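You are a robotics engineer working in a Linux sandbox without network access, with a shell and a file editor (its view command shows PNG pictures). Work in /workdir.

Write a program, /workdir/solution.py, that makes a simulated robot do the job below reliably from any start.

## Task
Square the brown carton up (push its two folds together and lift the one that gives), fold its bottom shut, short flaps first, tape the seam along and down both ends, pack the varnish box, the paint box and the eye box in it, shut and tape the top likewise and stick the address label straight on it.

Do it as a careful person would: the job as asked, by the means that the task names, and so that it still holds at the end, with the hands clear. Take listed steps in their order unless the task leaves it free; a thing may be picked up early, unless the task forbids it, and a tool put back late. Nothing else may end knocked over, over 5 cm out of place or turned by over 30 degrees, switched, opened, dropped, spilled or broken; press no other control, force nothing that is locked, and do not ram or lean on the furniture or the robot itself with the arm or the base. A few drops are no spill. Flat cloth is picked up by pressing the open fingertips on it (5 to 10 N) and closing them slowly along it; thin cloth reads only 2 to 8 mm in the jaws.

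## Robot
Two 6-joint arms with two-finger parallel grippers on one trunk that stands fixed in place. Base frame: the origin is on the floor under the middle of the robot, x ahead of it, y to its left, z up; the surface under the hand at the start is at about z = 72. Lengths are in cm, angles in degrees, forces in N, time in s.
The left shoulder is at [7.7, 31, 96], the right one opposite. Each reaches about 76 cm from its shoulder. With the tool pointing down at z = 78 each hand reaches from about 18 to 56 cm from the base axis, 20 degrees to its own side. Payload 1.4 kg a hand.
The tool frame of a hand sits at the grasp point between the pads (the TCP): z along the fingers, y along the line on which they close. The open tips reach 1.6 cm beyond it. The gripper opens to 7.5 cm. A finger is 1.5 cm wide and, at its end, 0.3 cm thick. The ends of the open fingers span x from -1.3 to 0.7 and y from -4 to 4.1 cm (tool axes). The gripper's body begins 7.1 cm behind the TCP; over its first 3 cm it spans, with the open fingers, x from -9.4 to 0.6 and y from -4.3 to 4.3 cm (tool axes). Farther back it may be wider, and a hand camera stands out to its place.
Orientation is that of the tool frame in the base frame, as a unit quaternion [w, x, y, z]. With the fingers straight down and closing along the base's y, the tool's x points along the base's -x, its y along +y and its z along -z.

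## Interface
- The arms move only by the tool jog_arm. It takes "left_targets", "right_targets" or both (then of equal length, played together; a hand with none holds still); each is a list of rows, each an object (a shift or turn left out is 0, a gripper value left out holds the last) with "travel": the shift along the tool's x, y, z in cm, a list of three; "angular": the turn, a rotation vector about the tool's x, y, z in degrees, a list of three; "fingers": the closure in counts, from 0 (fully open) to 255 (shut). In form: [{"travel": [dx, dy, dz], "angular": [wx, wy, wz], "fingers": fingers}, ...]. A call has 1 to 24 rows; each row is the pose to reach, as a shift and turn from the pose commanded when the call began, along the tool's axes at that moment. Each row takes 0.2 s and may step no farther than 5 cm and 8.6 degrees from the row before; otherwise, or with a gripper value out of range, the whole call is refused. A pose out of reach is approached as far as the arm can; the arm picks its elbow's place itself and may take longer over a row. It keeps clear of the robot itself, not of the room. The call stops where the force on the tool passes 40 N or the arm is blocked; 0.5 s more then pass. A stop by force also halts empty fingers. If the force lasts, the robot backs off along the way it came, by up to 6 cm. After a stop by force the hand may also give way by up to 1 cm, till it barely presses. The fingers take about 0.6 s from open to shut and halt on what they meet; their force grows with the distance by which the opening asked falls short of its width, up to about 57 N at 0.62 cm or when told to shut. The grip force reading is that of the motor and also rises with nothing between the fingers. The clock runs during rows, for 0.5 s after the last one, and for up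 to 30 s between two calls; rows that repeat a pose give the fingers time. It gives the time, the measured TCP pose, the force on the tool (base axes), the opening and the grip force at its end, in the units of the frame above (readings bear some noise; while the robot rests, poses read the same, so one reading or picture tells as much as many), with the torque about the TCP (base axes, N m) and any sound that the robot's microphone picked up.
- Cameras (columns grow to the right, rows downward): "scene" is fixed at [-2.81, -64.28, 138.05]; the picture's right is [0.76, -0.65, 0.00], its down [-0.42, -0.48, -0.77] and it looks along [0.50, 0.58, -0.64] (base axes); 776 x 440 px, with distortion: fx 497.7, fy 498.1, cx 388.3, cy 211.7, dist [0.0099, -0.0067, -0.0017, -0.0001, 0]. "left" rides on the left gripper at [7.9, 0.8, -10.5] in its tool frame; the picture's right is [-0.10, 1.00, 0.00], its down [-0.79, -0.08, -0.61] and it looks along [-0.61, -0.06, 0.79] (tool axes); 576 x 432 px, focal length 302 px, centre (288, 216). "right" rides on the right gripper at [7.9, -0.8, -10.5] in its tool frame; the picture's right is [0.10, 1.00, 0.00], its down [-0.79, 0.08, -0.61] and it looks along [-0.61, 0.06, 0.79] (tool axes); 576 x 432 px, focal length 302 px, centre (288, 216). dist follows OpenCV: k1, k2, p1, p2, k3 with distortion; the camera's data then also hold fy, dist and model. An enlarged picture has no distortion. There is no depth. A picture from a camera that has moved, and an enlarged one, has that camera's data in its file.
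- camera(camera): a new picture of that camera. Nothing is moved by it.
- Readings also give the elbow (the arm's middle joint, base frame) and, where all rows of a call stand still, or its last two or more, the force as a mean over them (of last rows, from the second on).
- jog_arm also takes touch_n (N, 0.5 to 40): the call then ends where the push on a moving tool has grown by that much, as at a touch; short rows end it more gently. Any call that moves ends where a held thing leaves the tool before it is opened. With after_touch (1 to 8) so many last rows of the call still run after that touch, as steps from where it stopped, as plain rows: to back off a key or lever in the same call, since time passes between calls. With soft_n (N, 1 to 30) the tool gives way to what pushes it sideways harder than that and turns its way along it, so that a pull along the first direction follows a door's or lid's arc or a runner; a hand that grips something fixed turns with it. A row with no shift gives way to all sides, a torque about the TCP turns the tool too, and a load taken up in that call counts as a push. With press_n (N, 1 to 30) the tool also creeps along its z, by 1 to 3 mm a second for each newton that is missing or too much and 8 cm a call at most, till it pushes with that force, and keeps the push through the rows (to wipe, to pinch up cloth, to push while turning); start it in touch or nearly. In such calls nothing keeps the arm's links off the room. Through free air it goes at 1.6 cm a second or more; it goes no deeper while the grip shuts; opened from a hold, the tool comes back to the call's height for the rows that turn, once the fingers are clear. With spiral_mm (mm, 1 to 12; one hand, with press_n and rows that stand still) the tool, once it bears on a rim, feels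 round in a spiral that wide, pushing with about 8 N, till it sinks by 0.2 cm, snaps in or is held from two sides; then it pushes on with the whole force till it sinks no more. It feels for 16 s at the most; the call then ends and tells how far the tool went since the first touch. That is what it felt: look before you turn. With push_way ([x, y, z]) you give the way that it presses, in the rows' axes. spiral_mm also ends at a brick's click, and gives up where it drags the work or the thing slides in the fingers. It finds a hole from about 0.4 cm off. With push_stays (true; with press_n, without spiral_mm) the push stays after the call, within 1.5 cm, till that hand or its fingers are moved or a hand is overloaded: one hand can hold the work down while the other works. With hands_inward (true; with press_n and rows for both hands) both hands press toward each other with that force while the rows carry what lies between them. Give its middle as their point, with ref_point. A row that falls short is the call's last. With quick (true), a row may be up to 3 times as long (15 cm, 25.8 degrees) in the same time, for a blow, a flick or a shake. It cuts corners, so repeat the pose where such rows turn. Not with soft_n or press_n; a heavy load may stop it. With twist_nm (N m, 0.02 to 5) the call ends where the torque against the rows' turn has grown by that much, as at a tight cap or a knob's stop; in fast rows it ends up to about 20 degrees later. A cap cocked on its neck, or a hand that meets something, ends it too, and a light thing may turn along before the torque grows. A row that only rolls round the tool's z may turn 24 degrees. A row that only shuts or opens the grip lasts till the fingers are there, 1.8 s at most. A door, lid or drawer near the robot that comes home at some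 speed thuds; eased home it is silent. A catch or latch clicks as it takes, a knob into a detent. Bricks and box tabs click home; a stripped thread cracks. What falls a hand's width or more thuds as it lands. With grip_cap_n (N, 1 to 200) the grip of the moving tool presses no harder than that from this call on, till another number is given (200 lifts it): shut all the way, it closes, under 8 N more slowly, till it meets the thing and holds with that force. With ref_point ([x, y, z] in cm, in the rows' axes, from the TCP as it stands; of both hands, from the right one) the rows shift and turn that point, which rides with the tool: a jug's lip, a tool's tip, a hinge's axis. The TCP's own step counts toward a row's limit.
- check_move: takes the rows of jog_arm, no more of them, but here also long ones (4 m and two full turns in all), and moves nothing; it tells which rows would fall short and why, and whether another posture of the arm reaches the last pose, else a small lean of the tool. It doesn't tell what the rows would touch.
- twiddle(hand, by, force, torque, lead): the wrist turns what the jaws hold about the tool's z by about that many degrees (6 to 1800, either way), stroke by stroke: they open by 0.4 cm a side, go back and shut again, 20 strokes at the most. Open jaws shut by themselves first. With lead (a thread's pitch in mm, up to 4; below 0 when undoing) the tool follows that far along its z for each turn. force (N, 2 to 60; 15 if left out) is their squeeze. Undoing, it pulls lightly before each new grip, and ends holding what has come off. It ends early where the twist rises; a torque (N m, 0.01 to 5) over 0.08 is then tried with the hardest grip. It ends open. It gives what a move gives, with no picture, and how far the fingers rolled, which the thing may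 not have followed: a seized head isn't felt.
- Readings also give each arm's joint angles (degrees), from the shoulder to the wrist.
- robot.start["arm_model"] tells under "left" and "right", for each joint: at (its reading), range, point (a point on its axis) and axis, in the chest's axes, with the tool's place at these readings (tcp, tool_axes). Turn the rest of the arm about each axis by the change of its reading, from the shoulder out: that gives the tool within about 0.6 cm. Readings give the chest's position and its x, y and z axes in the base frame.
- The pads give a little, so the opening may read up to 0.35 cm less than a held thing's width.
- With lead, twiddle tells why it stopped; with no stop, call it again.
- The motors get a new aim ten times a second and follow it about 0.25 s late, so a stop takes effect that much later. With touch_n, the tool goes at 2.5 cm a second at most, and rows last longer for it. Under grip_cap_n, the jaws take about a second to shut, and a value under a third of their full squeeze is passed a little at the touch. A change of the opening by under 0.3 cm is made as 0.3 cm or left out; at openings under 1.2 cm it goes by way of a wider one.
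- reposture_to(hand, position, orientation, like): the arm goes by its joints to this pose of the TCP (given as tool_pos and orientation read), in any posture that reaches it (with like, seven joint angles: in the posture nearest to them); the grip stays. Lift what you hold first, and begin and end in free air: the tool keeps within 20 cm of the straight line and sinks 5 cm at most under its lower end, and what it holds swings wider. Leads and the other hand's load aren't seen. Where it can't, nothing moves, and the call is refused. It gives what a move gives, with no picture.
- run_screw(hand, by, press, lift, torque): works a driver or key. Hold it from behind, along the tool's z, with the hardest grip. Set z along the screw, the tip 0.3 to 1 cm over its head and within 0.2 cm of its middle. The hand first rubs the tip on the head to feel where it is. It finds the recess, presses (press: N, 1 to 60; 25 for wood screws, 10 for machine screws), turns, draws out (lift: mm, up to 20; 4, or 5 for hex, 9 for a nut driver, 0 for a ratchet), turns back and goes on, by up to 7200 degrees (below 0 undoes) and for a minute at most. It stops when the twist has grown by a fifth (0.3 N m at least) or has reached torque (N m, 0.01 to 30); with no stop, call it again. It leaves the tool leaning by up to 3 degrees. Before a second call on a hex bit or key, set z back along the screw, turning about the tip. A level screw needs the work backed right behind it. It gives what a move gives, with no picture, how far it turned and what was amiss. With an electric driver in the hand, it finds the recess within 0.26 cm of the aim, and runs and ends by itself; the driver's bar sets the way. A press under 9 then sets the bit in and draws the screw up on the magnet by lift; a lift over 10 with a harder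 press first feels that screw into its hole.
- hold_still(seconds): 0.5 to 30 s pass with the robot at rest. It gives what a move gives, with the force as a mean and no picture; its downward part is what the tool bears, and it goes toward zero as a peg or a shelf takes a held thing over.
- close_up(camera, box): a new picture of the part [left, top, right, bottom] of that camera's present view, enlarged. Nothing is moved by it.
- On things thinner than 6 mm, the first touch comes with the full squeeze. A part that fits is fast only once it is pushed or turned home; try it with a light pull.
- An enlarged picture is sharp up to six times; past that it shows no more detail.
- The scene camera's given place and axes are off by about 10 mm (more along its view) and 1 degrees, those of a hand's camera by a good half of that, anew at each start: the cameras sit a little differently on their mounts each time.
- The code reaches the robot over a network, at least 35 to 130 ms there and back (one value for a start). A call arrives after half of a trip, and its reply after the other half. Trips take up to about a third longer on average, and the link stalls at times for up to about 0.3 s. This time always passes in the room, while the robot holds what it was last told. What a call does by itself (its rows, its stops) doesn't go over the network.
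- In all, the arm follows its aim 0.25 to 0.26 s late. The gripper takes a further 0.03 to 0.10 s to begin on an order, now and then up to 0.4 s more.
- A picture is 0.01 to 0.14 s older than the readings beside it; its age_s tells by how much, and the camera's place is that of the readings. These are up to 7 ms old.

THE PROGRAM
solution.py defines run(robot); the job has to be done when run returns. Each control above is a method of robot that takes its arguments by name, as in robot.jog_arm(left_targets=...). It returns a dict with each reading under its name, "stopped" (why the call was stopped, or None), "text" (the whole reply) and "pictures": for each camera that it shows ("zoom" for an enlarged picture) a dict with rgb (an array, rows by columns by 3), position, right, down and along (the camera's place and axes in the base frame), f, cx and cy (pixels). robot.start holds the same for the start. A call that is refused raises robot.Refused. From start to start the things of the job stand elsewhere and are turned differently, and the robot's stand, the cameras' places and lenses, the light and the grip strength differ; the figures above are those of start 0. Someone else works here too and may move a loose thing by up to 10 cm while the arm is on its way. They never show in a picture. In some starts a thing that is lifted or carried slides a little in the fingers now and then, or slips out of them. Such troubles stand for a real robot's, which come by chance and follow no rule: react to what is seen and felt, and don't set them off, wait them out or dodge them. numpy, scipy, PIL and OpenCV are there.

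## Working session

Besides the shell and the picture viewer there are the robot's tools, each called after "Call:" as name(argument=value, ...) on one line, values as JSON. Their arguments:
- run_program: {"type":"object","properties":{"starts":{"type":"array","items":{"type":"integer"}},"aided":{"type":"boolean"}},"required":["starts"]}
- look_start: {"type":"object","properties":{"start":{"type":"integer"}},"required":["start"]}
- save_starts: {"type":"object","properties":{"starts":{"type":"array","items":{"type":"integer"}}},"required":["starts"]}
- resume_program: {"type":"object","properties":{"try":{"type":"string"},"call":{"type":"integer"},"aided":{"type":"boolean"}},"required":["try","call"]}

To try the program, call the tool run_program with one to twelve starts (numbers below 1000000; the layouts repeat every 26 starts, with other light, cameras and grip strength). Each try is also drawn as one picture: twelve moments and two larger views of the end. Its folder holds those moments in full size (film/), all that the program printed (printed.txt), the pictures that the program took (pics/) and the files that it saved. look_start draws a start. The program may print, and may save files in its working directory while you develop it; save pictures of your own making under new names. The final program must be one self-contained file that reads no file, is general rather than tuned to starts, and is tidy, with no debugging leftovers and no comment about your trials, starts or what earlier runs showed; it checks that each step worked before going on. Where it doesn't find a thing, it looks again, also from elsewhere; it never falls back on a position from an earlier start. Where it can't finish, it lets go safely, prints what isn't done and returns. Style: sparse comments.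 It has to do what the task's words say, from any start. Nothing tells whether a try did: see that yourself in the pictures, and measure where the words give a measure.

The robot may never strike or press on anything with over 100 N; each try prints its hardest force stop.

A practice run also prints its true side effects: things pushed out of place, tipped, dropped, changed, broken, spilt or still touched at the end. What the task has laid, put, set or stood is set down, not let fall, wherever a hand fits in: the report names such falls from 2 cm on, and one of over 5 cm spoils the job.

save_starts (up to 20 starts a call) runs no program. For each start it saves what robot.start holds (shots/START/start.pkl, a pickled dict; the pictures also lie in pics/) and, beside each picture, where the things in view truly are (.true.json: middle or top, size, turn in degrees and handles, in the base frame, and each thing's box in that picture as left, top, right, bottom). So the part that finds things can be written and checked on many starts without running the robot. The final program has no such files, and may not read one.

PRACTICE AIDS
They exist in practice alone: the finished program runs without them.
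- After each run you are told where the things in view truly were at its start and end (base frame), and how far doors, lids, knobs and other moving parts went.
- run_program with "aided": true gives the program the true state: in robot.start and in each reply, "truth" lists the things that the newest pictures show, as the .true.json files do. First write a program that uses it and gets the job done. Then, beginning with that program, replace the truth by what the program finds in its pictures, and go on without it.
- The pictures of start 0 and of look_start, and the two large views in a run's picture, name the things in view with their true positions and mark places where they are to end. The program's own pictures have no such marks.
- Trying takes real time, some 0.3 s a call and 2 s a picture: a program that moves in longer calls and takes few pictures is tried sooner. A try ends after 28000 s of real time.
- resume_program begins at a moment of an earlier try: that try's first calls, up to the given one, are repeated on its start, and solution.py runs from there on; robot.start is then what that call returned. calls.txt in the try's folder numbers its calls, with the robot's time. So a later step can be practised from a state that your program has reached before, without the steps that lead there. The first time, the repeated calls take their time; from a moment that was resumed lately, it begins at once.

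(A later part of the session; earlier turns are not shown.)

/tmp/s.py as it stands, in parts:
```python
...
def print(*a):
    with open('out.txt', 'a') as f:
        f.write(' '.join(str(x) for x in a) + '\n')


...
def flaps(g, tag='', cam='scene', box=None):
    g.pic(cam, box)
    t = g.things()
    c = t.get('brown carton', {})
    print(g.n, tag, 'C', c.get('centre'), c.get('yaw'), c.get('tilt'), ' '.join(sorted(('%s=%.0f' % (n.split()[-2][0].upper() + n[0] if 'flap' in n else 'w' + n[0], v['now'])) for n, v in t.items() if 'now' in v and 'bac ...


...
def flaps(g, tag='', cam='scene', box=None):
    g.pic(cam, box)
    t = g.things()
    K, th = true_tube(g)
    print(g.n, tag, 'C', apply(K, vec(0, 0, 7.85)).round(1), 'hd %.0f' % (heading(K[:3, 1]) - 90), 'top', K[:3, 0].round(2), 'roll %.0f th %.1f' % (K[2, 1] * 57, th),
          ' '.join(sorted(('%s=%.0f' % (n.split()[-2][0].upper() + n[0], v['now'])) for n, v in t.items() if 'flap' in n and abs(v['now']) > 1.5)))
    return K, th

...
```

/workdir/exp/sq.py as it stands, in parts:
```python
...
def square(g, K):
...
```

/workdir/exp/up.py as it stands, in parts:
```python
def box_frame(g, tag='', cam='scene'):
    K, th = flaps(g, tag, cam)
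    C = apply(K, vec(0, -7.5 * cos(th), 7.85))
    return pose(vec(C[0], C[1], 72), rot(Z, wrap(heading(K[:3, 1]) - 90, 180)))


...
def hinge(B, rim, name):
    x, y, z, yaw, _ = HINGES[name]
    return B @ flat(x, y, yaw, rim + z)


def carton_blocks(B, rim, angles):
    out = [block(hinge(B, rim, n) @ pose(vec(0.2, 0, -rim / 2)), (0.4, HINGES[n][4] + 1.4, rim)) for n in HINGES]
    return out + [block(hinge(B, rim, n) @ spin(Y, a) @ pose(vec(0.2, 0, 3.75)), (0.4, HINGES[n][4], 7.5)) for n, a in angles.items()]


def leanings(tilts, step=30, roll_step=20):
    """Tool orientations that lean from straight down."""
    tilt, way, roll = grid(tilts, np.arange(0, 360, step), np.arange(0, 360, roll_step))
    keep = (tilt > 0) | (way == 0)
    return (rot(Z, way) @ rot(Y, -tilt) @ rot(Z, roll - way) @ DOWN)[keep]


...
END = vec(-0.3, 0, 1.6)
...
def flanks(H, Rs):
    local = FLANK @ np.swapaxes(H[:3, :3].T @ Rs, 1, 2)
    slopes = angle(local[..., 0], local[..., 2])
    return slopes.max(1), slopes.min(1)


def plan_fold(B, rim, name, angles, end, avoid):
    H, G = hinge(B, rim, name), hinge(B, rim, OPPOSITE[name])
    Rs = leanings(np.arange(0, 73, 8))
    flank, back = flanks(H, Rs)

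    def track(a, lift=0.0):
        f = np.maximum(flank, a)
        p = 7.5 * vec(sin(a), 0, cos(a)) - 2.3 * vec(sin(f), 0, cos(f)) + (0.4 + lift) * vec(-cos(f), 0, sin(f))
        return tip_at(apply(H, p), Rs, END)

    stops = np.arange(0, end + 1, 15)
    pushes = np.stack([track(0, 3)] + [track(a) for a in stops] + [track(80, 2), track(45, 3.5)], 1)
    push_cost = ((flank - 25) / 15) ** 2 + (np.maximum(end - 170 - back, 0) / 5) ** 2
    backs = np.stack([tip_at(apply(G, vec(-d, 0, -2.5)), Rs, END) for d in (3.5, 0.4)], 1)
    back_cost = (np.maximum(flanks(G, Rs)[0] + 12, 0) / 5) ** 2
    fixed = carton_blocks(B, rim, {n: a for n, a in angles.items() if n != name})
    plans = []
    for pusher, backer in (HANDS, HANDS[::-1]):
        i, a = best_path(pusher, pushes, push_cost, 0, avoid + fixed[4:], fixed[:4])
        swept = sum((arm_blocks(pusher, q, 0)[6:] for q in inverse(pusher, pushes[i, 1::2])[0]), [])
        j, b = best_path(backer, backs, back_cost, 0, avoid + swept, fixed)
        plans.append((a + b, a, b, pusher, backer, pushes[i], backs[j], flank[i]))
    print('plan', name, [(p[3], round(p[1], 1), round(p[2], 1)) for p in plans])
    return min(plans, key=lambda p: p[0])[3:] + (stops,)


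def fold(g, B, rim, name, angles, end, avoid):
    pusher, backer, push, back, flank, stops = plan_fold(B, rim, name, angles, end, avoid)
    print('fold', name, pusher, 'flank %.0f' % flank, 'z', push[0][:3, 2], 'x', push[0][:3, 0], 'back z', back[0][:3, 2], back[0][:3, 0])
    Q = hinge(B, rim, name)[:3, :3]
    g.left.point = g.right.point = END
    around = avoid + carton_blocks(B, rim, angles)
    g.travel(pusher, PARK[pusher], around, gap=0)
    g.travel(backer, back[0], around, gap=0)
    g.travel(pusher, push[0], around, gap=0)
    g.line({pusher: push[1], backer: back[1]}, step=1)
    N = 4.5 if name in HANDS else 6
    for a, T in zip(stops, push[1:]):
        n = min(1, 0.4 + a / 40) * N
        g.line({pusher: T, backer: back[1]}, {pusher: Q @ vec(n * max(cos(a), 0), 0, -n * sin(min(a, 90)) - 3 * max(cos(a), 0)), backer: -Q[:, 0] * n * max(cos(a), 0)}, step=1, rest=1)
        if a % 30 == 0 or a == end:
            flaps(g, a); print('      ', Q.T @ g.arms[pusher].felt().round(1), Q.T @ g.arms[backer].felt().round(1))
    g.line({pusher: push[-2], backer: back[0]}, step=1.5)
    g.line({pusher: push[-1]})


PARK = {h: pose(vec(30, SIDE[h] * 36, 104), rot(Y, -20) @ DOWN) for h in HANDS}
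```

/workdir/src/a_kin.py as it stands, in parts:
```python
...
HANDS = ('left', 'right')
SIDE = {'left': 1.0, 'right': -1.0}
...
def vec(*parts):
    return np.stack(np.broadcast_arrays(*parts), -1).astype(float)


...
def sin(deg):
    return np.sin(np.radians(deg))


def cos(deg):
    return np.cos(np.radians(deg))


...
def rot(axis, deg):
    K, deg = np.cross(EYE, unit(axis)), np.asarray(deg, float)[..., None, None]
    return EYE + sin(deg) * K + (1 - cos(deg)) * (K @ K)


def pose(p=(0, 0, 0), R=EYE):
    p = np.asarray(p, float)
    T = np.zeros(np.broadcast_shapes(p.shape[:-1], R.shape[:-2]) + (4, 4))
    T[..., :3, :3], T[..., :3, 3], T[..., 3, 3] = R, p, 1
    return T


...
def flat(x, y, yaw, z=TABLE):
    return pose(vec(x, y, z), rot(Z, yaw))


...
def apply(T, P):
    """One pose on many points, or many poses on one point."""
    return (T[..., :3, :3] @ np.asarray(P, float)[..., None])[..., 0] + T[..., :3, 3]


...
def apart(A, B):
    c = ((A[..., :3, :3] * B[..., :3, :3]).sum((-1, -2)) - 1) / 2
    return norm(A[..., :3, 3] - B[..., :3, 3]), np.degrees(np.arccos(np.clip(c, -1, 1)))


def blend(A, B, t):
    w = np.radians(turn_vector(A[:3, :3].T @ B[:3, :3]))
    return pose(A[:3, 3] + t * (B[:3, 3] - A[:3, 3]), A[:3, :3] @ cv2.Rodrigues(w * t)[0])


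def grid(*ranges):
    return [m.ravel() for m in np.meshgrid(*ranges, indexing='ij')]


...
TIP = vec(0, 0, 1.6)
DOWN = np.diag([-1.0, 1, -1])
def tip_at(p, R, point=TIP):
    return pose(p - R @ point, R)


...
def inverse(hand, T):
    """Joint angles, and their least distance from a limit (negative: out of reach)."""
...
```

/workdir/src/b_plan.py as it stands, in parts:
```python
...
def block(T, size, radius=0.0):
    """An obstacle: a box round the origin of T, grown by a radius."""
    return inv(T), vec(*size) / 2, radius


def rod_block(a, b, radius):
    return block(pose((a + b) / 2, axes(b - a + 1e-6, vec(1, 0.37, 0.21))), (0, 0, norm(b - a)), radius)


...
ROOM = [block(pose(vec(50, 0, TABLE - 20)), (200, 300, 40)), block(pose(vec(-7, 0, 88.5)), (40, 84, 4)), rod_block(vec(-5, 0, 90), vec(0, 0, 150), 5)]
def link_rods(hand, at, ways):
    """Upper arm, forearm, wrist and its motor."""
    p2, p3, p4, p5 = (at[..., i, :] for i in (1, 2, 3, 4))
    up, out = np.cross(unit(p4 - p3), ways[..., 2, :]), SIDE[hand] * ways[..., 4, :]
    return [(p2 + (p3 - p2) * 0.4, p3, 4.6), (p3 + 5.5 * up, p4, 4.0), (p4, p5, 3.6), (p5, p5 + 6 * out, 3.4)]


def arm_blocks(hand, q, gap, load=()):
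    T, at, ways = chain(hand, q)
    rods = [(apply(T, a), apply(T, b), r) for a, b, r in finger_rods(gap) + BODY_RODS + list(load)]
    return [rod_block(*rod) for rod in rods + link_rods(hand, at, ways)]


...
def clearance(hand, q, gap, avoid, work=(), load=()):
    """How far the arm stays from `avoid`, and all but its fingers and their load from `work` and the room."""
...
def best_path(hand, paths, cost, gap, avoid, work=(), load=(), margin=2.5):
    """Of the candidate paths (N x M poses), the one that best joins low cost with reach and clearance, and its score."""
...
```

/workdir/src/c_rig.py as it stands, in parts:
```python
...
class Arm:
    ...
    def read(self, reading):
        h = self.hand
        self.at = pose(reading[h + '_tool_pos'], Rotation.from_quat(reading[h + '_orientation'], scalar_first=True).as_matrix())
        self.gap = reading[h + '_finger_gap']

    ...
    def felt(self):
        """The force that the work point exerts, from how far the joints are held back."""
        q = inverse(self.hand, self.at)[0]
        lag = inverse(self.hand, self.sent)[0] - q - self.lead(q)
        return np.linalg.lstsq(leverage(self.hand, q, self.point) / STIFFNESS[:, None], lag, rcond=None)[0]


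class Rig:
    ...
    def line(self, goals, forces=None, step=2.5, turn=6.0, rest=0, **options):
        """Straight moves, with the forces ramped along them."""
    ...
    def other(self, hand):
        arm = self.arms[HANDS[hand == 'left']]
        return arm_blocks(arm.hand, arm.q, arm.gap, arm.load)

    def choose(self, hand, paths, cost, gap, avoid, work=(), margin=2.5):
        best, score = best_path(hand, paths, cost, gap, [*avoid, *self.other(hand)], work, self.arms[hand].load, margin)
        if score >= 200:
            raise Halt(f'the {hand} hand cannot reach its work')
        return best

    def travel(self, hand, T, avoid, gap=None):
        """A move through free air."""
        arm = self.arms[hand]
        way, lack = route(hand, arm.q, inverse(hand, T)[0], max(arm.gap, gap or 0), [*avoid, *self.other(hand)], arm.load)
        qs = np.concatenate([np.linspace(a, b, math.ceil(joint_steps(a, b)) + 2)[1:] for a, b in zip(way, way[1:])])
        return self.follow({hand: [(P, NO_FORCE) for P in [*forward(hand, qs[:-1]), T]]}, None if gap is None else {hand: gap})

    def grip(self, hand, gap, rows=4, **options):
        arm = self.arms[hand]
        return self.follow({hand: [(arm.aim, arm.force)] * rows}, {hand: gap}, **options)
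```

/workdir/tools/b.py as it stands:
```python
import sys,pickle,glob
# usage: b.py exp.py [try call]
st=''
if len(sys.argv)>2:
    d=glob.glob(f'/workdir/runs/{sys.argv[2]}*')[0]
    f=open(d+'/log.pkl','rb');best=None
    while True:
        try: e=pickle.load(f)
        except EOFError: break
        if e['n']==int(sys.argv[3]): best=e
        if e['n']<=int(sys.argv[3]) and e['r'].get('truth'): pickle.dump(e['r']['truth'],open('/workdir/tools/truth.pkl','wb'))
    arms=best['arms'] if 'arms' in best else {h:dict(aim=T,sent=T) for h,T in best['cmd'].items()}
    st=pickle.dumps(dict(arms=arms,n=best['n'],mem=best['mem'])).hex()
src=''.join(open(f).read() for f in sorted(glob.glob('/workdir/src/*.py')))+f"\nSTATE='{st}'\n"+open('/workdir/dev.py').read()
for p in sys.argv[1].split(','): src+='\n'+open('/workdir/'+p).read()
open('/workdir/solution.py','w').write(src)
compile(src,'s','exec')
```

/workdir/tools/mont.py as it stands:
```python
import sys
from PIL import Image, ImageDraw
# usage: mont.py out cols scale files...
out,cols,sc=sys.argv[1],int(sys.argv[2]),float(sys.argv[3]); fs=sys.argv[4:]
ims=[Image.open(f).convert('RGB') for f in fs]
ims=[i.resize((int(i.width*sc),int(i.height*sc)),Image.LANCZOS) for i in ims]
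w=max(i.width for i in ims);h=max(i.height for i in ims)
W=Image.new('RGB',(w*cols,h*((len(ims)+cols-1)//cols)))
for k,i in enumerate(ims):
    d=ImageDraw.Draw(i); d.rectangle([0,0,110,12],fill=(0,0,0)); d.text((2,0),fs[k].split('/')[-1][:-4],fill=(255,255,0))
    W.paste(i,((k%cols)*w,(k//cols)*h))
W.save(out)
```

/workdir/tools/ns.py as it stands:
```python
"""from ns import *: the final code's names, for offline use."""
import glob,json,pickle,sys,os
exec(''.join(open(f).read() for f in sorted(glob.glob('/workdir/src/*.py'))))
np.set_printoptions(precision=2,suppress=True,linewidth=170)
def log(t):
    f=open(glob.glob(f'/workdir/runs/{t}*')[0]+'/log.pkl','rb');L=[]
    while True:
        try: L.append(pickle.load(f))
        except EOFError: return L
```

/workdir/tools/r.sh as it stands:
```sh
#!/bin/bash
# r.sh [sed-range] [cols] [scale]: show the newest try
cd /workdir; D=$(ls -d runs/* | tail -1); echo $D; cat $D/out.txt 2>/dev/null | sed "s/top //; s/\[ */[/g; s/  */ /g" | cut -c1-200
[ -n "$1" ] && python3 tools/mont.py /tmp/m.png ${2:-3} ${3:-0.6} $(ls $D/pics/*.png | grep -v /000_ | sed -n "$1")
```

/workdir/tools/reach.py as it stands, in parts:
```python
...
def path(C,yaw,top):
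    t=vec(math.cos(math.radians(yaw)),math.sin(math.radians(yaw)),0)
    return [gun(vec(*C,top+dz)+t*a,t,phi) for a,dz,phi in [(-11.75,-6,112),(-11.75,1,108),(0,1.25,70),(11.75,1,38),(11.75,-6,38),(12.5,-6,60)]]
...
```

```bash
cd /workdir && python3 - <<'EOF'
import sys;sys.path.insert(0,'/workdir/tools')
from ns import *
for t in('036','034'):
  for e in log(t):
    if e['r'].get('stopped') or (t=='036' and 140<=e['n']<=147):
        q={h:inverse(h,e['arms'][h]['at'])[0] for h in HANDS}
        B=arm_blocks('right',q['right'],0)
        import builtins
        R0=ROOM[:];ROOM.clear()
        print(t,e['n'],[round(float(clearance('left',q['left'],0,[b])),1) for b in B],e['r'].get('stopped'));ROOM.extend(R0)
EOF
python3 - <<'EOF'
s=open('/workdir/exp/up.py').read()
s=s.replace("""        n = min(1, 0.4 + a / 40) * N
        g.line({pusher: T, backer: back[1]}, {pusher: Q @ vec(n * max(cos(a), 0), 0, -n * sin(min(a, 90)) - 3 * max(cos(a), 0)), backer: -Q[:, 0] * n * max(cos(a), 0)}, step=1, rest=1)
""","""        n, f = min(1, 0.4 + a / 40) * N, np.clip(a, flank, 100)
        g.line({pusher: T, backer: back[1]}, {pusher: Q @ vec(cos(f), 0, -sin(f)) * n, backer: -Q[:, 0] * n * max(cos(f) - 0.3, 0)}, step=1, rest=1)
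""")
s=s.replace("2.3 * vec","2.0 * vec")
s+='''

def crimp(g, hand, B, rim, name, angles, avoid):
    """Pinch a folded flap against its wall."""
    H, arm = hinge(B, rim, name), g.arms[hand]
    lean, tilt, roll = grid(np.arange(-10, 31, 5), np.arange(-40, 41, 5), (90, 270))
    Rs = H[:3, :3] @ rot(Y, -lean) @ rot(X, tilt) @ DOWN @ rot(Z, roll)
    paths = np.stack([tip_at(apply(H, p), Rs) for p in (vec(1.2, 0, 9), vec(1.8, 0, 1), vec(1.8, 0, -3.5), vec(0.5, 0, -4.5))], 1)
    fixed = carton_blocks(B, rim, {n: a for n, a in angles.items() if n != name})
    i = g.choose(hand, paths, (lean / 10) ** 2 + (tilt / 25) ** 2, 5, avoid + fixed[4:], fixed[:4])
    print('crimp', lean[i], tilt[i], roll[i])
    arm.point = TIP
    g.travel(hand, paths[i, 0], avoid + carton_blocks(B, rim, angles), gap=5.5)
    g.line({hand: paths[i, 1]}, step=1.5); flaps(g)
    g.line({hand: paths[i, 2]}, {hand: -3 * Z}, step=1, rest=1); flaps(g)
    for gap, t in ((4, 0.35), (2.8, 0.7), (2.0, 1), (1.4, 1)):
        g.line({hand: blend(paths[i, 2], paths[i, 3], t)}, {hand: -2 * Z}, gaps={hand: gap}, rest=2, grip_cap_n=10); flaps(g, gap); print('    gap', arm.gap)
    g.line({hand: paths[i, 2]}, gaps={hand: 5.5}, rest=2)
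    g.line({hand: paths[i, 1]})
    g.line({hand: paths[i, 0]})
'''
open('/workdir/exp/up.py','w').write(s)
s=open('/workdir/src/b_plan.py').read()
s=s.replace("return [rod_block(*rod) for rod in rods + link_rods(hand, at, ways)]","return [rod_block(a, b, r + 1.5) for a, b, r in rods + link_rods(hand, at, ways)]")
open('/workdir/src/b_plan.py','w').write(s)
EOF
cat > exp/e1.py <<'EOF'
@guarded
def run(g):
    L, R = g.left, g.right
    A = dict(near=0, far=0, left=0, right=0)
    avoid = [block(flat(69.2, -22, 0, 85.3), (19.3, 42, 26.5))]
    B = box_frame(g, 'free')
    g.travel('left', PARK['left'], avoid + carton_blocks(B, 17.6, A))
    for name, end, rest in (('right', 120, 65), ('left', 120, 65), ('far', 90, 45)):
        fold(g, B, 17.6, name, A, end, avoid)
        A[name] = rest
        B = box_frame(g, 'after')
EOF
python3 tools/b.py exp/up.py,exp/e1.py 033_start30 66 && time python3 tools/dry.py 30 v | grep -v "^ \|^[0-9]"
```

```text
036 140 [4.4, 4.4, 4.4, 4.4, 4.4, 4.4, 4.4, 4.4, 4.4, 4.4, 4.4, 4.4, 4.4, 4.4, 4.4, 4.4] None
036 141 [4.4, 4.4, 4.4, 4.4, 4.4, 4.4, 4.4, 4.4, 4.4, 4.4, 4.4, 4.4, 2.2, 4.2, 4.4, 4.4] None
036 142 [4.4, 4.4, 4.4, 4.4, 4.4, 4.4, 4.4, 4.4, 4.4, 4.4, 4.4, 4.4, 2.2, 4.1, 4.4, 4.4] stopped in row 2 (left hand): the arm was blocked (arm near the other arm); the commanded pose is now the measured one
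036 143 [4.4, 4.4, 4.4, 4.4, 4.4, 4.4, 4.4, 4.4, 4.4, 4.4, 4.4, 4.4, 2.3, 4.1, 4.4, 4.4] None
036 144 [4.4, 4.4, 4.4, 4.4, 4.4, 4.4, 4.4, 4.4, 4.4, 4.4, 4.4, 4.4, 2.3, 4.1, 4.4, 4.4] None
036 145 [4.4, 4.4, 4.4, 4.4, 4.4, 4.4, 4.4, 4.4, 4.4, 4.4, 4.4, 4.4, 2.3, 4.1, 4.4, 4.4] None
036 146 [4.4, 4.4, 4.4, 4.4, 4.4, 4.4, 4.4, 4.4, 4.4, 4.4, 4.4, 4.4, 2.8, 4.2, 4.4, 4.4] None
036 147 [4.4, 4.4, 4.4, 4.4, 4.4, 4.4, 4.4, 4.4, 4.4, 4.4, 4.4, 4.4, 2.8, 4.2, 4.4, 4.4] None
034 84 [4.4, 4.4, 4.4, 4.4, 4.4, 4.4, 4.4, 4.4, 3.2, 4.4, 4.4, 4.4, 4.4, 4.4, 4.4, 3.4] stopped in row 3 (left hand): the arm was blocked (hand on something outside); the commanded pose is now the measured one
plan right [('left', np.float64(28.4), np.float64(48.1)), ('right', np.float64(1.8), np.float64(0.0))]
fold right right flank 33 z [ 0.    0.14 -0.99] x [-0.17 -0.98 -0.14] back z [-0.   -0.95 -0.31] [ 0.94  0.11 -0.33]
plan left [('left', np.float64(4.5), np.float64(0.0)), ('right', np.float64(3.7), np.float64(117.6))]
fold left left flank 18 z [-0.   -0.41 -0.91] x [ 0.17  0.9  -0.4 ] back z [ 0.32  0.56 -0.77] [0.38 0.66 0.64]
plan far [('left', np.float64(18.2), np.float64(4.8)), ('right', np.float64(0.5), np.float64(0.0))]
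fold far right flank 26 z [ 0.14  0.24 -0.96] x [ 0.19 -0.96 -0.21] back z [ 0.78 -0.45 -0.44] [ 0.14  0.8  -0.58]
calls 68 rows 376
real	0m1.938s
user	0m2.688s
sys	0m0.096s
```

Call:
resume_program(try="033_start30", call=66, aided=true)

```text
start 30: the program ran to its end; ended at 156 s after 66 calls; force stops 0; side effects: order carton back bottom is still touched; picture: runs/037_start30/film.png
truly, at the start (base frame, cm): brown carton middle [38.8, -14.5, 72.2], turned -90.0 degrees; varnish box middle [31.3, 28.8, 74.1], turned 90.0 degrees; brown carton inside top [34.3, -14.5, 79.8], turned -90.0 degrees; paint box middle [27.0, 3.2, 73.6], turned -145.0 degrees; eye box middle [27.3, 19.8, 73.4], turned -170.0 degrees; address label middle [50.3, 12.0, 79.5], turned -90.0 degrees; brown carton left wall middle [38.8, -11.5, 72.8], turned to 2.0 degrees (shut 90.0, open 0.0); brown carton left bottom flap middle [30.3, -11.5, 72.8], turned to 0.0 degrees (shut 90.0, open 0.0); brown carton front bottom flap middle [29.9, -14.5, 72.2], turned to 0.0 degrees (shut 90.0, open 0.0); brown carton left top flap middle [47.3, -11.5, 72.8], turned to 0.0 degrees (shut 90.0, open 0.0); brown carton front top flap middle [47.7, -14.5, 72.2], turned to 0.0 degrees (shut 90.0, open 0.0); label feeder middle [52.9, 12.0, 75.7], turned -90.0 degrees; brown carton back wall middle [38.8, -29.5, 73.1], turned to 178.0 degrees (shut 90.0, open 0.0); brown carton back bottom flap middle [29.9, -29.5, 73.1], turned to 0.0 degrees (shut 90.0, open 0.0); brown carton back top flap middle [47.7, -29.5, 73.1], turned to 0.0 degrees (shut 90.0, open 0.0); brown carton right wall middle [38.8, -32.5, 72.4], turned to 2.0 degrees (shut 90.0, open 0.0)
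truly, at the end (base frame, cm): brown carton middle [36.5, -14.0, 84.6], turned -50.0 degrees; brown carton inside top [42.1, -9.3, 89.7], turned -50.0 degrees; paint box middle [27.8, 0.9, 73.6], turned -155.0 degrees; address label middle [50.3, 12.0, 79.5], turned -90.0 degrees; brown carton back bottom flap middle [51.4, -14.3, 94.4], turned to -4.7 degrees (shut 90.0, open 0.0); brown carton front bottom flap middle [35.9, -14.5, 93.5], turned to -1.3 degrees (shut 90.0, open 0.0); brown carton right bottom flap middle [50.4, -22.0, 93.5], turned to 9.8 degrees (shut 90.0, open 0.0); brown carton back wall middle [51.7, -14.1, 85.5], turned to 131.2 degrees (shut 90.0, open 0.0); brown carton front top flap middle [37.0, -13.6, 75.8], turned to 0.2 degrees (shut 90.0, open 0.0); brown carton right wall middle [50.9, -22.3, 85.1], turned to 48.8 degrees (shut 90.0, open 0.0); brown carton left bottom flap middle [36.8, -6.3, 93.5], turned to 1.2 degrees (shut 90.0, open 0.0); brown carton left wall middle [37.3, -5.8, 85.1], turned to 48.8 degrees (shut 90.0, open 0.0); brown carton right top flap middle [51.4, -21.8, 76.6], turned to 0.0 degrees (shut 90.0, open 0.0); brown carton left top flap middle [37.8, -5.4, 76.6], turned to -0.0 degrees (shut 90.0, open 0.0); brown carton back top flap middle [52.3, -13.6, 76.7], turned to -1.3 degrees (shut 90.0, open 0.0); leaflet middle [69.4, -22.1, 85.3], turned -90.0 degrees
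truly, parts that move: brown carton left wall turns from 90 (shut) to 0 (open) degrees: 2 at the start, 2 to 91.3 on the way, 48.8 at the end; brown carton left bottom flap turns from 90 (shut) to 0 (open) degrees: 0 at the start, -0.1 to 12.2 on the way, 1.2 at the end; brown carton front bottom flap turns from 90 (shut) to 0 (open) degrees: 0 at the start, -7.3 to 0.8 on the way, -1.3 at the end; brown carton left top flap turns from 90 (shut) to 0 (open) degrees: 0 at the start, 0 to 0 on the way, -0 at the end; brown carton front top flap turns from 90 (shut) to 0 (open) degrees: 0 at the start, -1.2 to 1 on the way, 0.2 at the end; brown carton back wall turns from 90 (shut) to 0 (open) degrees: 178 at the start, 88.7 to 178 on the way, 131.2 at the end; brown carton back bottom flap turns from 90 (shut) to 0 (open) degrees: 0 at the start, -19.3 to 0 on the way, -4.7 at the end; brown carton back top flap turns from 90 (shut) to 0 (open) degrees: 0 at the start, -1.4 to 1.4 on the way, -1.3 at the end
```

```bash
cd /workdir && tools/r.sh
```

```text
runs/037_start30
67 free C [39.9 -15.6 84.6] hd -12 [0. -0. -1.] roll -0 th 91.3 
plan right [('left', np.float64(28.3), np.float64(48.1)), ('right', np.float64(1.8), np.float64(0.0))]
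fold right right flank 33 z [0. 0.14 -0.99] x [-0.17 -0.98 -0.14] back z [-0. -0.95 -0.31] [0.94 0.11 -0.33]
75 0 C [40. -15.2 84.6] hd -12 [-0. 0. -1.] roll 0 th 89.9 Br=2
 [0.61 0.02 -0.5 ] [0.76 0.77 0.5 ]
78 30 C [42.6 -13.3 84.6] hd 2 [0. 0. -1.] roll 0 th 74.6 Bb=-5 Br=28
 [2.92 0.19 -1.6 ] [-0.38 1.35 0.9 ]
81 60 C [43.4 -11. 84.6] hd 8 [0. 0. -1.] roll 0 th 63.0 Bb=-12 Bf=-2 Br=29
 [3.12 0.23 -5.4 ] [-0.38 1.35 0.8 ]
84 90 C [43.4 -9.8 84.6] hd 10 [0. 0. -1.] roll 0 th 58.7 Bb=-16 Bf=-4 Br=32
 [2.31 0.17 -10.7 ] [-0.05 1.73 0.8 ]
87 120 C [43.5 -9.7 84.6] hd 10 [0. 0. -1.] roll -0 th 58.3 Bb=-19 Bf=-7 Br=35
 [2.45 -0.01 -14.7 ] [-0.34 1.66 0.8 ]
90 after C [43.2 -8.5 84.6] hd 9 [-0. 0. -1.] roll 0 th 64.0 Bb=-6 Br=16
plan left [('left', np.float64(4.1), np.float64(0.0)), ('right', np.float64(3.7), np.float64(220.1))]
fold left left flank 17 z [-0. -0.41 -0.91] x [-0.17 0.9 -0.4 ] back z [0.41 0.72 -0.56] [-0.77 -0.05 -0.64]
97 0 C [43.2 -8.5 84.6] hd 9 [-0. -0. -1.] roll -0 th 64.1 Bb=-6 Br=16
 [0.66 -0.31 -0.2 ] [-0.4 0.06 0. ]
100 30 C [46.1 -9.4 84.6] hd 27 [-0. -0. -1.] roll -0 th 54.6 Bb=-7 Bf=-2 Bl=8 Br=15
 [2.12 -0.03 -3. ] [-1.51 0.04 0.1 ]
103 60 C [46.3 -9.7 84.6] hd 30 [0. 0. -1.] roll 0 th 51.8 Bb=-7 Bf=-6 Bl=12 Br=14
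 [2.99 0.34 -6.8 ] [-0.02 -0.1 0.4 ]
106 90 C [45. -9.8 84.6] hd 36 [0. 0. -1.] roll -0 th 35.5 Bb=-8 Bf=-4 Bl=7 Br=11
 [-0.11 -0.08 -3.6 ] [0.27 -0.24 0.9 ]
109 120 C [45. -9.8 84.6] hd 36 [0. 0. -1.] roll -0 th 35.6 Bb=-8 Bf=-4 Bl=7 Br=11
 [0.54 0.22 -8.5 ] [0.18 -0.13 0.9 ]
112 after C [44.2 -12.7 84.6] hd 34 [-0. 0. -1.] roll 0 th 57.8 Bb=-6 Br=12
plan far [('left', np.float64(11.7), np.float64(0.0)), ('right', np.float64(2.9), np.float64(4.5))]
fold far right flank 40 z [0.53 0. -0.85] x [-0.65 -0.64 -0.41] back z [0.95 0. -0.31] [0.24 0.64 0.73]
120 0 C [45. -12.1 84.6] hd 33 [-0. -0. -1.] roll 0 th 58.5 Bb=-5 Br=12
 [1.47 -0.16 -1. ] [-0.59 -0.32 0. ]
123 30 C [42.1 -10.1 84.6] hd 47 [-0. 0. -1.] roll 0 th 35.6 Bb=-5 Br=8
 [2.92 0.54 -5.7 ] [-1.65 -0.81 0. ]
126 60 C [42. -10.1 84.6] hd 47 [0. 0. -1.] roll 0 th 35.2 Bb=-4 Br=7
 [2.34 0.94 -9.9 ] [-0.21 -0.83 0. ]
129 90 C [39.6 -9.3 84.7] hd 51 [0. 0. -1.] roll -0 th 12.5 Bb=-5 Br=5
 [2.26 -0.95 -0.8 ] [0.02 -0.86 -0.3 ]
132 after C [42.3 -9.1 85.2] hd 40 [0.06 0.05 -1. ] roll -0 th 48.8 Bb=-5 Br=10
```

```bash
cd /workdir
python3 - <<'EOF'
s=open('/workdir/exp/up.py').read()
s=s[:s.index("def plan_fold(")]+'''def plan_fold(hand, B, rim, name, angles, end, avoid, along=0):
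    """Poses that take a fingertip round with the flap, by their angles."""
    H = hinge(B, rim, name)
    Rs = leanings(np.arange(0, 65, 8))
    flank, back = flanks(H, Rs)
    fixed = carton_blocks(B, rim, {n: a for n, a in angles.items() if n != name})

    def track(R, f, a, lift=0.0):
        f = np.maximum(f, a)
        e = np.interp(a, (0, 90, 160), (2.0, 2.2, 2.6))
        return tip_at(apply(H, 7.5 * vec(sin(a), along / 7.5, cos(a)) - e * vec(sin(f), 0, cos(f)) + (0.4 + lift) * vec(-cos(f), 0, sin(f))), R, END)

    first = np.stack([track(Rs, flank, a, lift) for a, lift in ((0, 3), (0, 0), (30, 0), (60, 0), (90, 0), (45, 3.5))], 1)
    i, score = best_path(hand, first, ((flank - 35) / 12) ** 2 + (np.maximum(-55 - back, 0) / 5) ** 2, 0, avoid + fixed[4:], fixed[:4])
    j = i
    if end > 100:
        last = np.stack([track(Rs, flank, a) for a in (110, end)], 1)
        cost = (apart(last[:, 0], first[i, 0])[1] / 30) ** 2 + (np.maximum(end - 175 - back, 0) / 3) ** 2
        j, more = best_path(hand, last, cost, 0, avoid + fixed[4:], fixed[:4])
        score += more
    turned = lambda a: blend(pose(R=Rs[i]), pose(R=Rs[j]), np.clip((a - 60) / 70, 0, 1))[:3, :3]
    stops = np.linspace(0, end, round(end / 15) + 1)
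    path = [track(Rs[i], flank[i], 0, 3)] + [track(turned(a), flank[i], a) for a in stops]
    home = [track(turned(a), flank[i], a, lift) for a, lift in ((min(end, 110), 1), (80, 2), (45, 3.5))]
    print('fold', name, hand, 'score %.1f flank %.0f back %.0f' % (score, flank[i], back[j]), 'z', Rs[i][:, 2], Rs[j][:, 2], 'x', Rs[i][:, 0])
    return np.array(path), home, stops, flank[i]


def swept(hand, poses, gap=0):
    return sum((arm_blocks(hand, q, gap)[4:] for q in inverse(hand, poses)[0]), [])


def take_flap(g, hand, B, rim, angles, avoid, keep_off):
    H = hinge(B, rim, 'near')
    along, tilt, roll = grid(np.arange(-7, 7.1, 1), np.arange(-65, 66, 5), (90, 270))
    Rs = H[:3, :3] @ rot(X, tilt) @ DOWN @ rot(Z, roll)
    paths = np.stack([pose(apply(H, vec(0.2, along, z)), Rs) for z in (11.5, 5)], 1)
    fixed = carton_blocks(B, rim, angles)
    i, score = best_path(hand, paths, (along / 8) ** 2, 2.5, avoid + keep_off + fixed[5:], fixed[:5])
    print('take', hand, 'score %.1f' % score, along[i], tilt[i], roll[i])
    g.travel(hand, paths[i, 0], avoid + fixed, gap=4)
    g.line({hand: paths[i, 1]}, step=1.5)
    g.grip(hand, 0)
    print('   gap', g.arms[hand].gap)
    return paths[i, 0]


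def fold(g, hand, plan, B, rim, name, angles, avoid):
    path, home, stops, flank = plan
    Q, holder = hinge(B, rim, name)[:3, :3], g.arms[HANDS[hand == 'left']]
    g.arms[hand].point = END
    g.travel(hand, path[0], avoid + carton_blocks(B, rim, angles), gap=0)
    g.line({hand: path[1]}, step=1)
    for k, (a, T) in enumerate(zip(stops, path[1:])):
        f = max(a, flank)
        F = Q @ vec(cos(f), 0, -sin(f)) * min(1, 0.4 + a / 40) * (4.5 if name in HANDS else 6)
        g.line({hand: T, holder.hand: holder.aim}, {hand: F, holder.hand: -F * (0.8, 0.8, 0) - 2 * Z}, step=1, rest=1)
        if k % 2 == 0 or a > 120:
            flaps(g, '%.0f' % a); print('      ', Q.T @ g.arms[hand].felt().round(1), Q.T @ holder.felt().round(1))
    for T in home:
        g.line({hand: T, holder.hand: holder.aim}, step=1.5)


PARK = {h: pose(vec(30, SIDE[h] * 36, 104), rot(Y, -20) @ DOWN) for h in HANDS}
'''
open('/workdir/exp/up.py','w').write(s)
EOF
cat > exp/e1.py <<'EOF'
@guarded
def run(g):
    L, R = g.left, g.right
    A = dict(near=0, far=0, left=0, right=0)
    avoid = [block(flat(69.2, -22, 0, 85.3), (19.3, 42, 26.5))]
    B = box_frame(g, 'free')
    for hand, name, end, rest in (('right', 'right', 160, 85), ('left', 'left', 120, 65), ('right', 'far', 90, 45)):
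        holder = HANDS[hand == 'left']
        plan = plan_fold(hand, B, 17.6, name, A, end, avoid)
        g.travel(hand, PARK[hand], avoid + carton_blocks(B, 17.6, A))
        up = take_flap(g, holder, B, 17.6, A, avoid, swept(hand, plan[0][1::2]))
        B = box_frame(g, 'held')
        plan = plan_fold(hand, B, 17.6, name, A, end, avoid + g.other(hand))
        fold(g, hand, plan, B, 17.6, name, A, avoid)
        A[name] = rest
        g.grip(holder, 4)
        g.line({holder: up})
        B = box_frame(g, 'after')
EOF
python3 tools/b.py exp/up.py,exp/e1.py 033_start30 66 && time python3 tools/dry.py 30 v | grep -v "^ \|^[0-9]"
```

```text
fold right right score 1.5 flank 33 back -10 z [ 0.    0.14 -0.99] [ 0.  0. -1.] x [-0.17 -0.98 -0.14]
take left score 8.4 7.0 -40 90
fold right right score 3.8 flank 34 back -18 z [-0.07  0.12 -0.99] [ 0.    0.14 -0.99] x [ 0.17 -0.98 -0.13]
fold left left score 7.7 flank 18 back -44 z [-0.   -0.41 -0.91] [-0.   -0.53 -0.85] x [ 0.17  0.9  -0.4 ]
take right score 0.5 -5.0 45 270
fold left left score 7.7 flank 18 back -44 z [-0.   -0.41 -0.91] [-0.   -0.53 -0.85] x [ 0.17  0.9  -0.4 ]
fold far right score 0.7 flank 27 back -8 z [ 0.24 -0.14 -0.96] [ 0.24 -0.14 -0.96] x [-0.15  0.97 -0.18]
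take left score 51.5 -1.0 -55 90
fold far right score 2.7 flank 37 back -15 z [ 0.37  0.64 -0.67] [ 0.37  0.64 -0.67] x [-0.61 -0.37 -0.7 ]
calls 85 rows 321
real	0m2.025s
user	0m2.805s
sys	0m0.138s
```

Call:
resume_program(try="033_start30", call=66, aided=true)

```text
start 30: the program ran to its end; ended at 162 s after 85 calls; force stops 0; side effects: order carton back bottom is still touched; picture: runs/038_start30/film.png
truly, at the start (base frame, cm): brown carton middle [38.8, -14.5, 72.2], turned -90.0 degrees; varnish box middle [31.3, 28.8, 74.1], turned 90.0 degrees; brown carton inside top [34.3, -14.5, 79.8], turned -90.0 degrees; paint box middle [27.0, 3.2, 73.6], turned -145.0 degrees; eye box middle [27.3, 19.8, 73.4], turned -170.0 degrees; address label middle [50.3, 12.0, 79.5], turned -90.0 degrees; brown carton left wall middle [38.8, -11.5, 72.8], turned to 2.0 degrees (shut 90.0, open 0.0); brown carton left bottom flap middle [30.3, -11.5, 72.8], turned to 0.0 degrees (shut 90.0, open 0.0); brown carton front bottom flap middle [29.9, -14.5, 72.2], turned to 0.0 degrees (shut 90.0, open 0.0); brown carton left top flap middle [47.3, -11.5, 72.8], turned to 0.0 degrees (shut 90.0, open 0.0); brown carton front top flap middle [47.7, -14.5, 72.2], turned to 0.0 degrees (shut 90.0, open 0.0); label feeder middle [52.9, 12.0, 75.7], turned -90.0 degrees; brown carton back wall middle [38.8, -29.5, 73.1], turned to 178.0 degrees (shut 90.0, open 0.0); brown carton back bottom flap middle [29.9, -29.5, 73.1], turned to 0.0 degrees (shut 90.0, open 0.0); brown carton back top flap middle [47.7, -29.5, 73.1], turned to 0.0 degrees (shut 90.0, open 0.0); brown carton right wall middle [38.8, -32.5, 72.4], turned to 2.0 degrees (shut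 90.0, open 0.0)
truly, at the end (base frame, cm): brown carton middle [32.7, -14.4, 84.6], turned -110.0 degrees; varnish box middle [31.3, 28.8, 74.1], turned 90.0 degrees; brown carton inside top [39.9, -17.0, 89.1], turned -110.0 degrees; paint box middle [27.8, 0.9, 73.6], turned -155.0 degrees; eye box middle [27.3, 19.8, 73.4], turned -170.0 degrees; address label middle [50.3, 12.0, 79.5], turned -90.0 degrees; brown carton back bottom flap middle [45.8, -22.5, 93.5], turned to -1.2 degrees (shut 90.0, open 0.0); brown carton front bottom flap middle [32.7, -14.4, 93.5], turned to -0.5 degrees (shut 90.0, open 0.0); brown carton left bottom flap middle [42.9, -8.4, 93.1], turned to 0.6 degrees (shut 90.0, open 0.0); brown carton right bottom flap middle [36.2, -27.5, 93.0], turned to 16.9 degrees (shut 90.0, open 0.0); brown carton back wall middle [45.8, -22.5, 84.6], turned to 102.5 degrees (shut 90.0, open 0.0); brown carton left wall middle [42.9, -8.4, 84.6], turned to 77.5 degrees (shut 90.0, open 0.0); brown carton right wall middle [35.6, -28.5, 84.6], turned to 77.5 degrees (shut 90.0, open 0.0); brown carton back top flap middle [45.7, -22.5, 75.8], turned to 0.5 degrees (shut 90.0, open 0.0); brown carton front top flap middle [32.8, -14.4, 75.8], turned to 0.7 degrees (shut 90.0, open 0.0); brown carton left top flap middle [42.9, -8.4, 76.2], turned to 0.0 degrees (shut 90.0, open 0.0)
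truly, parts that move: brown carton left wall turns from 90 (shut) to 0 (open) degrees: 2 at the start, 2 to 99.5 on the way, 77.5 at the end; brown carton left bottom flap turns from 90 (shut) to 0 (open) degrees: 0 at the start, -0.1 to 10.8 on the way, 0.6 at the end; brown carton front bottom flap turns from 90 (shut) to 0 (open) degrees: 0 at the start, -3.8 to 0.8 on the way, -0.5 at the end; brown carton left top flap turns from 90 (shut) to 0 (open) degrees: 0 at the start, 0 to 0 on the way, 0 at the end; brown carton front top flap turns from 90 (shut) to 0 (open) degrees: 0 at the start, -3.3 to 8.6 on the way, 0.7 at the end; brown carton back wall turns from 90 (shut) to 0 (open) degrees: 178 at the start, 80.5 to 178 on the way, 102.5 at the end; brown carton back bottom flap turns from 90 (shut) to 0 (open) degrees: 0 at the start, -9.5 to 0 on the way, -1.2 at the end; brown carton back top flap turns from 90 (shut) to 0 (open) degrees: 0 at the start, 0 to 6.8 on the way, 0.5 at the end
```

```bash
cd /workdir && tools/r.sh
```

```text
runs/038_start30
67 free C [39.9 -15.6 84.6] hd -12 [0. -0. -1.] roll -0 th 91.3 
fold right right score 1.5 flank 33 back -10 z [0. 0.14 -0.99] [0. 0. -1.] x [-0.17 -0.98 -0.14]
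take left score 8.4 7.0 -40 90
 gap 0.24
72 held C [40.3 -15.9 84.7] hd -14 [0.01 -0. -1. ] roll -0 th 83.2 
fold right right score 2.6 flank 33 back -11 z [0. 0.14 -0.99] [0. 0. -1.] x [-0.17 -0.98 -0.14]
76 0 C [40.3 -15.9 84.6] hd -14 [-0. 0. -1.] roll -0 th 84.0 Bf=-2 Br=2
 [0.75 0.29 0.1 ] [-0.97 0.18 -1.3 ]
79 29 C [40.4 -15.9 84.6] hd -14 [0. 0. -1.] roll 0 th 95.3 Bf=-2 Br=22
 [2.47 -0.43 -4.2 ] [-2.54 0.31 -1.3 ]
82 58 C [40.6 -15.9 84.6] hd -14 [0. -0. -1.] roll -0 th 99.4 Bf=-3 Br=30 Tb=2
 [3.52 0.34 -7.3 ] [-1.48 0.57 -1.1 ]
85 87 C [40.9 -15.7 84.6] hd -14 [0. -0. -1.] roll -0 th 98.3 Bf=-4 Br=38 Tb=4 Tf=-2
 [3.18 0.88 -11.1 ] [-0.12 0.9 -1.3 ]
88 116 C [41.1 -15.4 84.6] hd -13 [0. -0. -1.] roll -0 th 96.9 Bf=-4 Br=45 Tb=5 Tf=-2
 [1.14 0.38 -14.3 ] [1.05 0.77 -1.7 ]
90 131 C [41.2 -15.3 84.6] hd -13 [-0. 0. -1.] roll -0 th 96.4 Bf=-4 Br=47 Tb=6 Tf=-2
 [-0.49 -0.12 -16.3 ] [1.65 0.81 -1.7 ]
92 145 C [41.2 -15.2 84.6] hd -13 [-0. 0. -1.] roll 0 th 95.9 Bf=-3 Br=48 Tb=6 Tf=-3
 [-2.09 -0.71 -18.5 ] [1.97 0.79 -1.9 ]
94 160 C [41.2 -15.2 84.6] hd -13 [-0. 0. -1.] roll 0 th 95.7 Bf=-3 Br=47 Tb=7 Tf=-3
 [-3.97 -1.89 -21.2 ] [2.34 0.98 -1.8 ]
100 after C [40.6 -15.2 84.6] hd -13 [-0. -0. -1.] roll -0 th 87.6 Br=25
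fold left left score 9.3 flank 7 back -18 z [0.2 -0.35 -0.91] [0.35 -0.2 -0.91] x [-0.73 0.57 -0.38]
take right score 0.2 -3.0 45 270
 gap 0.24
105 held C [40.6 -15.3 84.7] hd -14 [0.01 -0. -1. ] roll 0 th 84.0 Bf=-2 Br=25
fold left left score 9.3 flank 7 back -18 z [0.2 -0.35 -0.91] [0.35 -0.2 -0.91] x [-0.73 0.57 -0.38]
109 0 C [40.7 -15.4 84.7] hd -14 [0.01 -0. -1. ] roll -0 th 82.1 Bf=-2 Br=25
 [1.21 0.09 0. ] [-0.8 -0.09 -0.9 ]
112 30 C [40.7 -15.4 84.7] hd -14 [0. -0. -1.] roll -0 th 65.2 Bb=-9 Bf=-2 Bl=5 Br=25
 [1.89 -0.57 -0.8 ] [-2.13 -0.11 -0.8 ]
115 60 C [40.6 -15.5 84.6] hd -14 [-0. 0. -1.] roll -0 th 61.5 Bb=-8 Bf=-3 Bl=11 Br=21
 [2.01 -0.64 -2.5 ] [-0.97 -0.24 -0.8 ]
118 90 C [40.6 -15.5 84.6] hd -14 [-0. -0. -1.] roll -0 th 58.2 Bb=-9 Bf=-3 Bl=10 Br=19
 [2.79 -0.04 -6.6 ] [0.65 -0.15 -0.9 ]
121 120 C [40.7 -15.5 84.6] hd -15 [-0. -0. -1.] roll -0 th 58.3 Bb=-8 Bf=-3 Bl=10 Br=19 Tb=2
 [1.59 2.76 -12.8 ] [2.11 -0.2 -1. ]
127 after C [40.8 -15.6 84.6] hd -14 [0. 0. -1.] roll 0 th 71.1 Bb=-4 Br=18
fold far right score 0.6 flank 29 back -1 z [0.35 0.2 -0.91] [0.35 0.2 -0.91] x [-0.44 -0.83 -0.35]
take left score 10.3 7.0 -65 90
 gap 0.24
132 held C [41.5 -16.7 84.7] hd -17 [0. -0. -1.] roll 0 th 72.9 Bb=-3 Bf=-4 Br=18
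fold far right score 0.6 flank 28 back -0 z [0.35 0.2 -0.91] [0.35 0.2 -0.91] x [-0.44 -0.83 -0.35]
136 0 C [41.5 -16.6 84.7] hd -16 [0. -0. -1.] roll -0 th 73.0 Bb=-3 Bf=-4 Br=18
 [1.94 0.16 -0.9 ] [-1.57 0.37 -3.4 ]
139 30 C [40.4 -16.5 84.6] hd -17 [0.01 -0. -1. ] roll -0 th 73.5 Bb=-3 Br=17 Tf=6
 [8.59 -0.47 -2.5 ] [-5.47 1.92 -3.9 ]
142 60 C [40.1 -16.4 84.6] hd -18 [0. -0. -1.] roll -0 th 73.7 Bb=-2 Br=17 Tf=8
 [7.37 -1.98 -7.5 ] [-3.92 1.96 -3.9 ]
145 90 C [40.3 -16.5 84.6] hd -17 [0. -0. -1.] roll 0 th 73.5 Bb=-2 Bf=-2 Br=17 Tf=8
 [2.66 -3.69 -13.7 ] [-1.44 1.34 -3.8 ]
151 after C [40. -17. 84.6] hd -20 [0. 0. -1.] roll 0 th 77.5 Br=17
```

```bash
cd /workdir
python3 - <<'EOF'
s=open('/workdir/exp/up.py').read()
s=s.replace("vec(sin(a), along / 7.5, cos(a))","vec(sin(a), along / 7.5 * np.interp(a, (75, 115), (1, 0)), cos(a))")
open('/workdir/exp/up.py','w').write(s)
s=open('/workdir/exp/e1.py').read()
s=s.replace("name, A, end, avoid)","name, A, end, avoid, along)").replace("avoid + g.other(hand))","avoid + g.other(hand), along)").replace("        holder = HANDS","        along = dict(right=4.5, left=0, far=0)[name]\n        holder = HANDS")
open('/workdir/exp/e1.py','w').write(s)
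EOF
python3 tools/b.py exp/up.py,exp/e1.py 033_start30 66 && time python3 tools/dry.py 30 v | grep -v "^ \|^[0-9]"
```

```text
fold right right score 4.3 flank 35 back -18 z [-0.07  0.12 -0.99] [ 0.    0.14 -0.99] x [-0.5  -0.86 -0.07]
take left score 11.3 7.0 -45 90
fold right right score 6.3 flank 30 back -18 z [ 0.    0.14 -0.99] [ 0.    0.14 -0.99] x [-0.77 -0.64 -0.09]
fold left left score 7.7 flank 18 back -44 z [-0.   -0.41 -0.91] [-0.   -0.53 -0.85] x [ 0.17  0.9  -0.4 ]
take right score 0.5 -5.0 45 270
fold left left score 7.7 flank 18 back -44 z [-0.   -0.41 -0.91] [-0.   -0.53 -0.85] x [ 0.17  0.9  -0.4 ]
fold far right score 0.7 flank 27 back -8 z [ 0.24 -0.14 -0.96] [ 0.24 -0.14 -0.96] x [-0.15  0.97 -0.18]
take left score 51.5 -1.0 -55 90
fold far right score 2.7 flank 37 back -15 z [ 0.37  0.64 -0.67] [ 0.37  0.64 -0.67] x [-0.61 -0.37 -0.7 ]
calls 85 rows 308
real	0m2.121s
user	0m2.:00s
sys	0m0.104s
```

Call:
resume_program(try="033_start30", call=66, aided=true)

```text
start 30: the program ran to its end; ended at 164 s after 86 calls; force stops 0; side effects: none; picture: runs/039_start30/film.png
truly, at the start (base frame, cm): brown carton middle [38.8, -14.5, 72.2], turned -90.0 degrees; varnish box middle [31.3, 28.8, 74.1], turned 90.0 degrees; brown carton inside top [34.3, -14.5, 79.8], turned -90.0 degrees; paint box middle [27.0, 3.2, 73.6], turned -145.0 degrees; eye box middle [27.3, 19.8, 73.4], turned -170.0 degrees; address label middle [50.3, 12.0, 79.5], turned -90.0 degrees; brown carton left wall middle [38.8, -11.5, 72.8], turned to 2.0 degrees (shut 90.0, open 0.0); brown carton left bottom flap middle [30.3, -11.5, 72.8], turned to 0.0 degrees (shut 90.0, open 0.0); brown carton front bottom flap middle [29.9, -14.5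, 72.2], turned to 0.0 degrees (shut 90.0, open 0.0); brown carton left top flap middle [47.3, -11.5, 72.8], turned to 0.0 degrees (shut 90.0, open 0.0); brown carton front top flap middle [47.7, -14.5, 72.2], turned to 0.0 degrees (shut 90.0, open 0.0); label feeder middle [52.9, 12.0, 75.7], turned -90.0 degrees; brown carton back wall middle [38.8, -29.5, 73.1], turned to 178.0 degrees (shut 90.0, open 0.0); brown carton back bottom flap middle [29.9, -29.5, 73.1], turned to 0.0 degrees (shut 90.0, open 0.0); brown carton back top flap middle [47.7, -29.5, 73.1], turned to 0.0 degrees (shut 90.0, open 0.0); brown carton right wall middle [38.8, -32.5, 72.4], turned to 2.0 degrees (shut 90.0, open 0.0)
truly, at the end (base frame, cm): brown carton middle [27.5, -13.0, 84.6], turned -116.0 degrees; brown carton inside top [34.4, -16.3, 89.1], turned -116.0 degrees; paint box middle [27.8, 0.9, 73.6], turned -155.0 degrees; eye box middle [27.3, 19.8, 73.4], turned -170.0 degrees; address label middle [50.3, 12.0, 79.5], turned -90.0 degrees; brown carton back bottom flap middle [40.7, -20.7, 93.5], turned to 1.4 degrees (shut 90.0, open 0.0); brown carton left bottom flap middle [38.9, -7.2, 93.1], turned to -1.4 degrees (shut 90.0, open 0.0); brown carton front bottom flap middle [27.4, -13.0, 93.5], turned to -1.5 degrees (shut 90.0, open 0.0); brown carton back wall middle [40.8, -20.7, 84.6], turned to 94.6 degrees (shut 90.0, open 0.0); brown carton left wall middle [38.9, -7.3, 84.6], turned to 85.4 degrees (shut 90.0, open 0.0); brown carton right bottom flap middle [30.0, -25.6, 93.0], turned to 16.1 degrees (shut 90.0, open 0.0); brown carton right wall middle [29.5, -26.5, 84.6], turned to 85.4 degrees (shut 90.0, open 0.0); brown carton back top flap middle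 [40.8, -20.7, 75.8], turned to -0.2 degrees (shut 90.0, open 0.0); brown carton left top flap middle [38.9, -7.3, 76.2], turned to 0.0 degrees (shut 90.0, open 0.0); brown carton front top flap middle [27.6, -13.0, 75.8], turned to 1.1 degrees (shut 90.0, open 0.0); brown carton right top flap middle [29.5, -26.5, 76.2], turned to -0.0 degrees (shut 90.0, open 0.0)
truly, parts that move: brown carton left wall turns from 90 (shut) to 0 (open) degrees: 2 at the start, 2 to 98.4 on the way, 85.4 at the end; brown carton left bottom flap turns from 90 (shut) to 0 (open) degrees: 0 at the start, -3.2 to 11.4 on the way, -1.4 at the end; brown carton front bottom flap turns from 90 (shut) to 0 (open) degrees: 0 at the start, -6.6 to 0.8 on the way, -1.5 at the end; brown carton left top flap turns from 90 (shut) to 0 (open) degrees: 0 at the start, 0 to 0 on the way, 0 at the end; brown carton front top flap turns from 90 (shut) to 0 (open) degrees: 0 at the start, -10.3 to 3.8 on the way, 1.1 at the end; brown carton back wall turns from 90 (shut) to 0 (open) degrees: 178 at the start, 81.7 to 178 on the way, 94.6 at the end; brown carton back bottom flap turns from 90 (shut) to 0 (open) degrees: 0 at the start, -7.9 to 3.7 on the way, 1.4 at the end; brown carton back top flap turns from 90 (shut) to 0 (open) degrees: 0 at the start, -1.8 to 12.7 on the way, -0.2 at the end
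```

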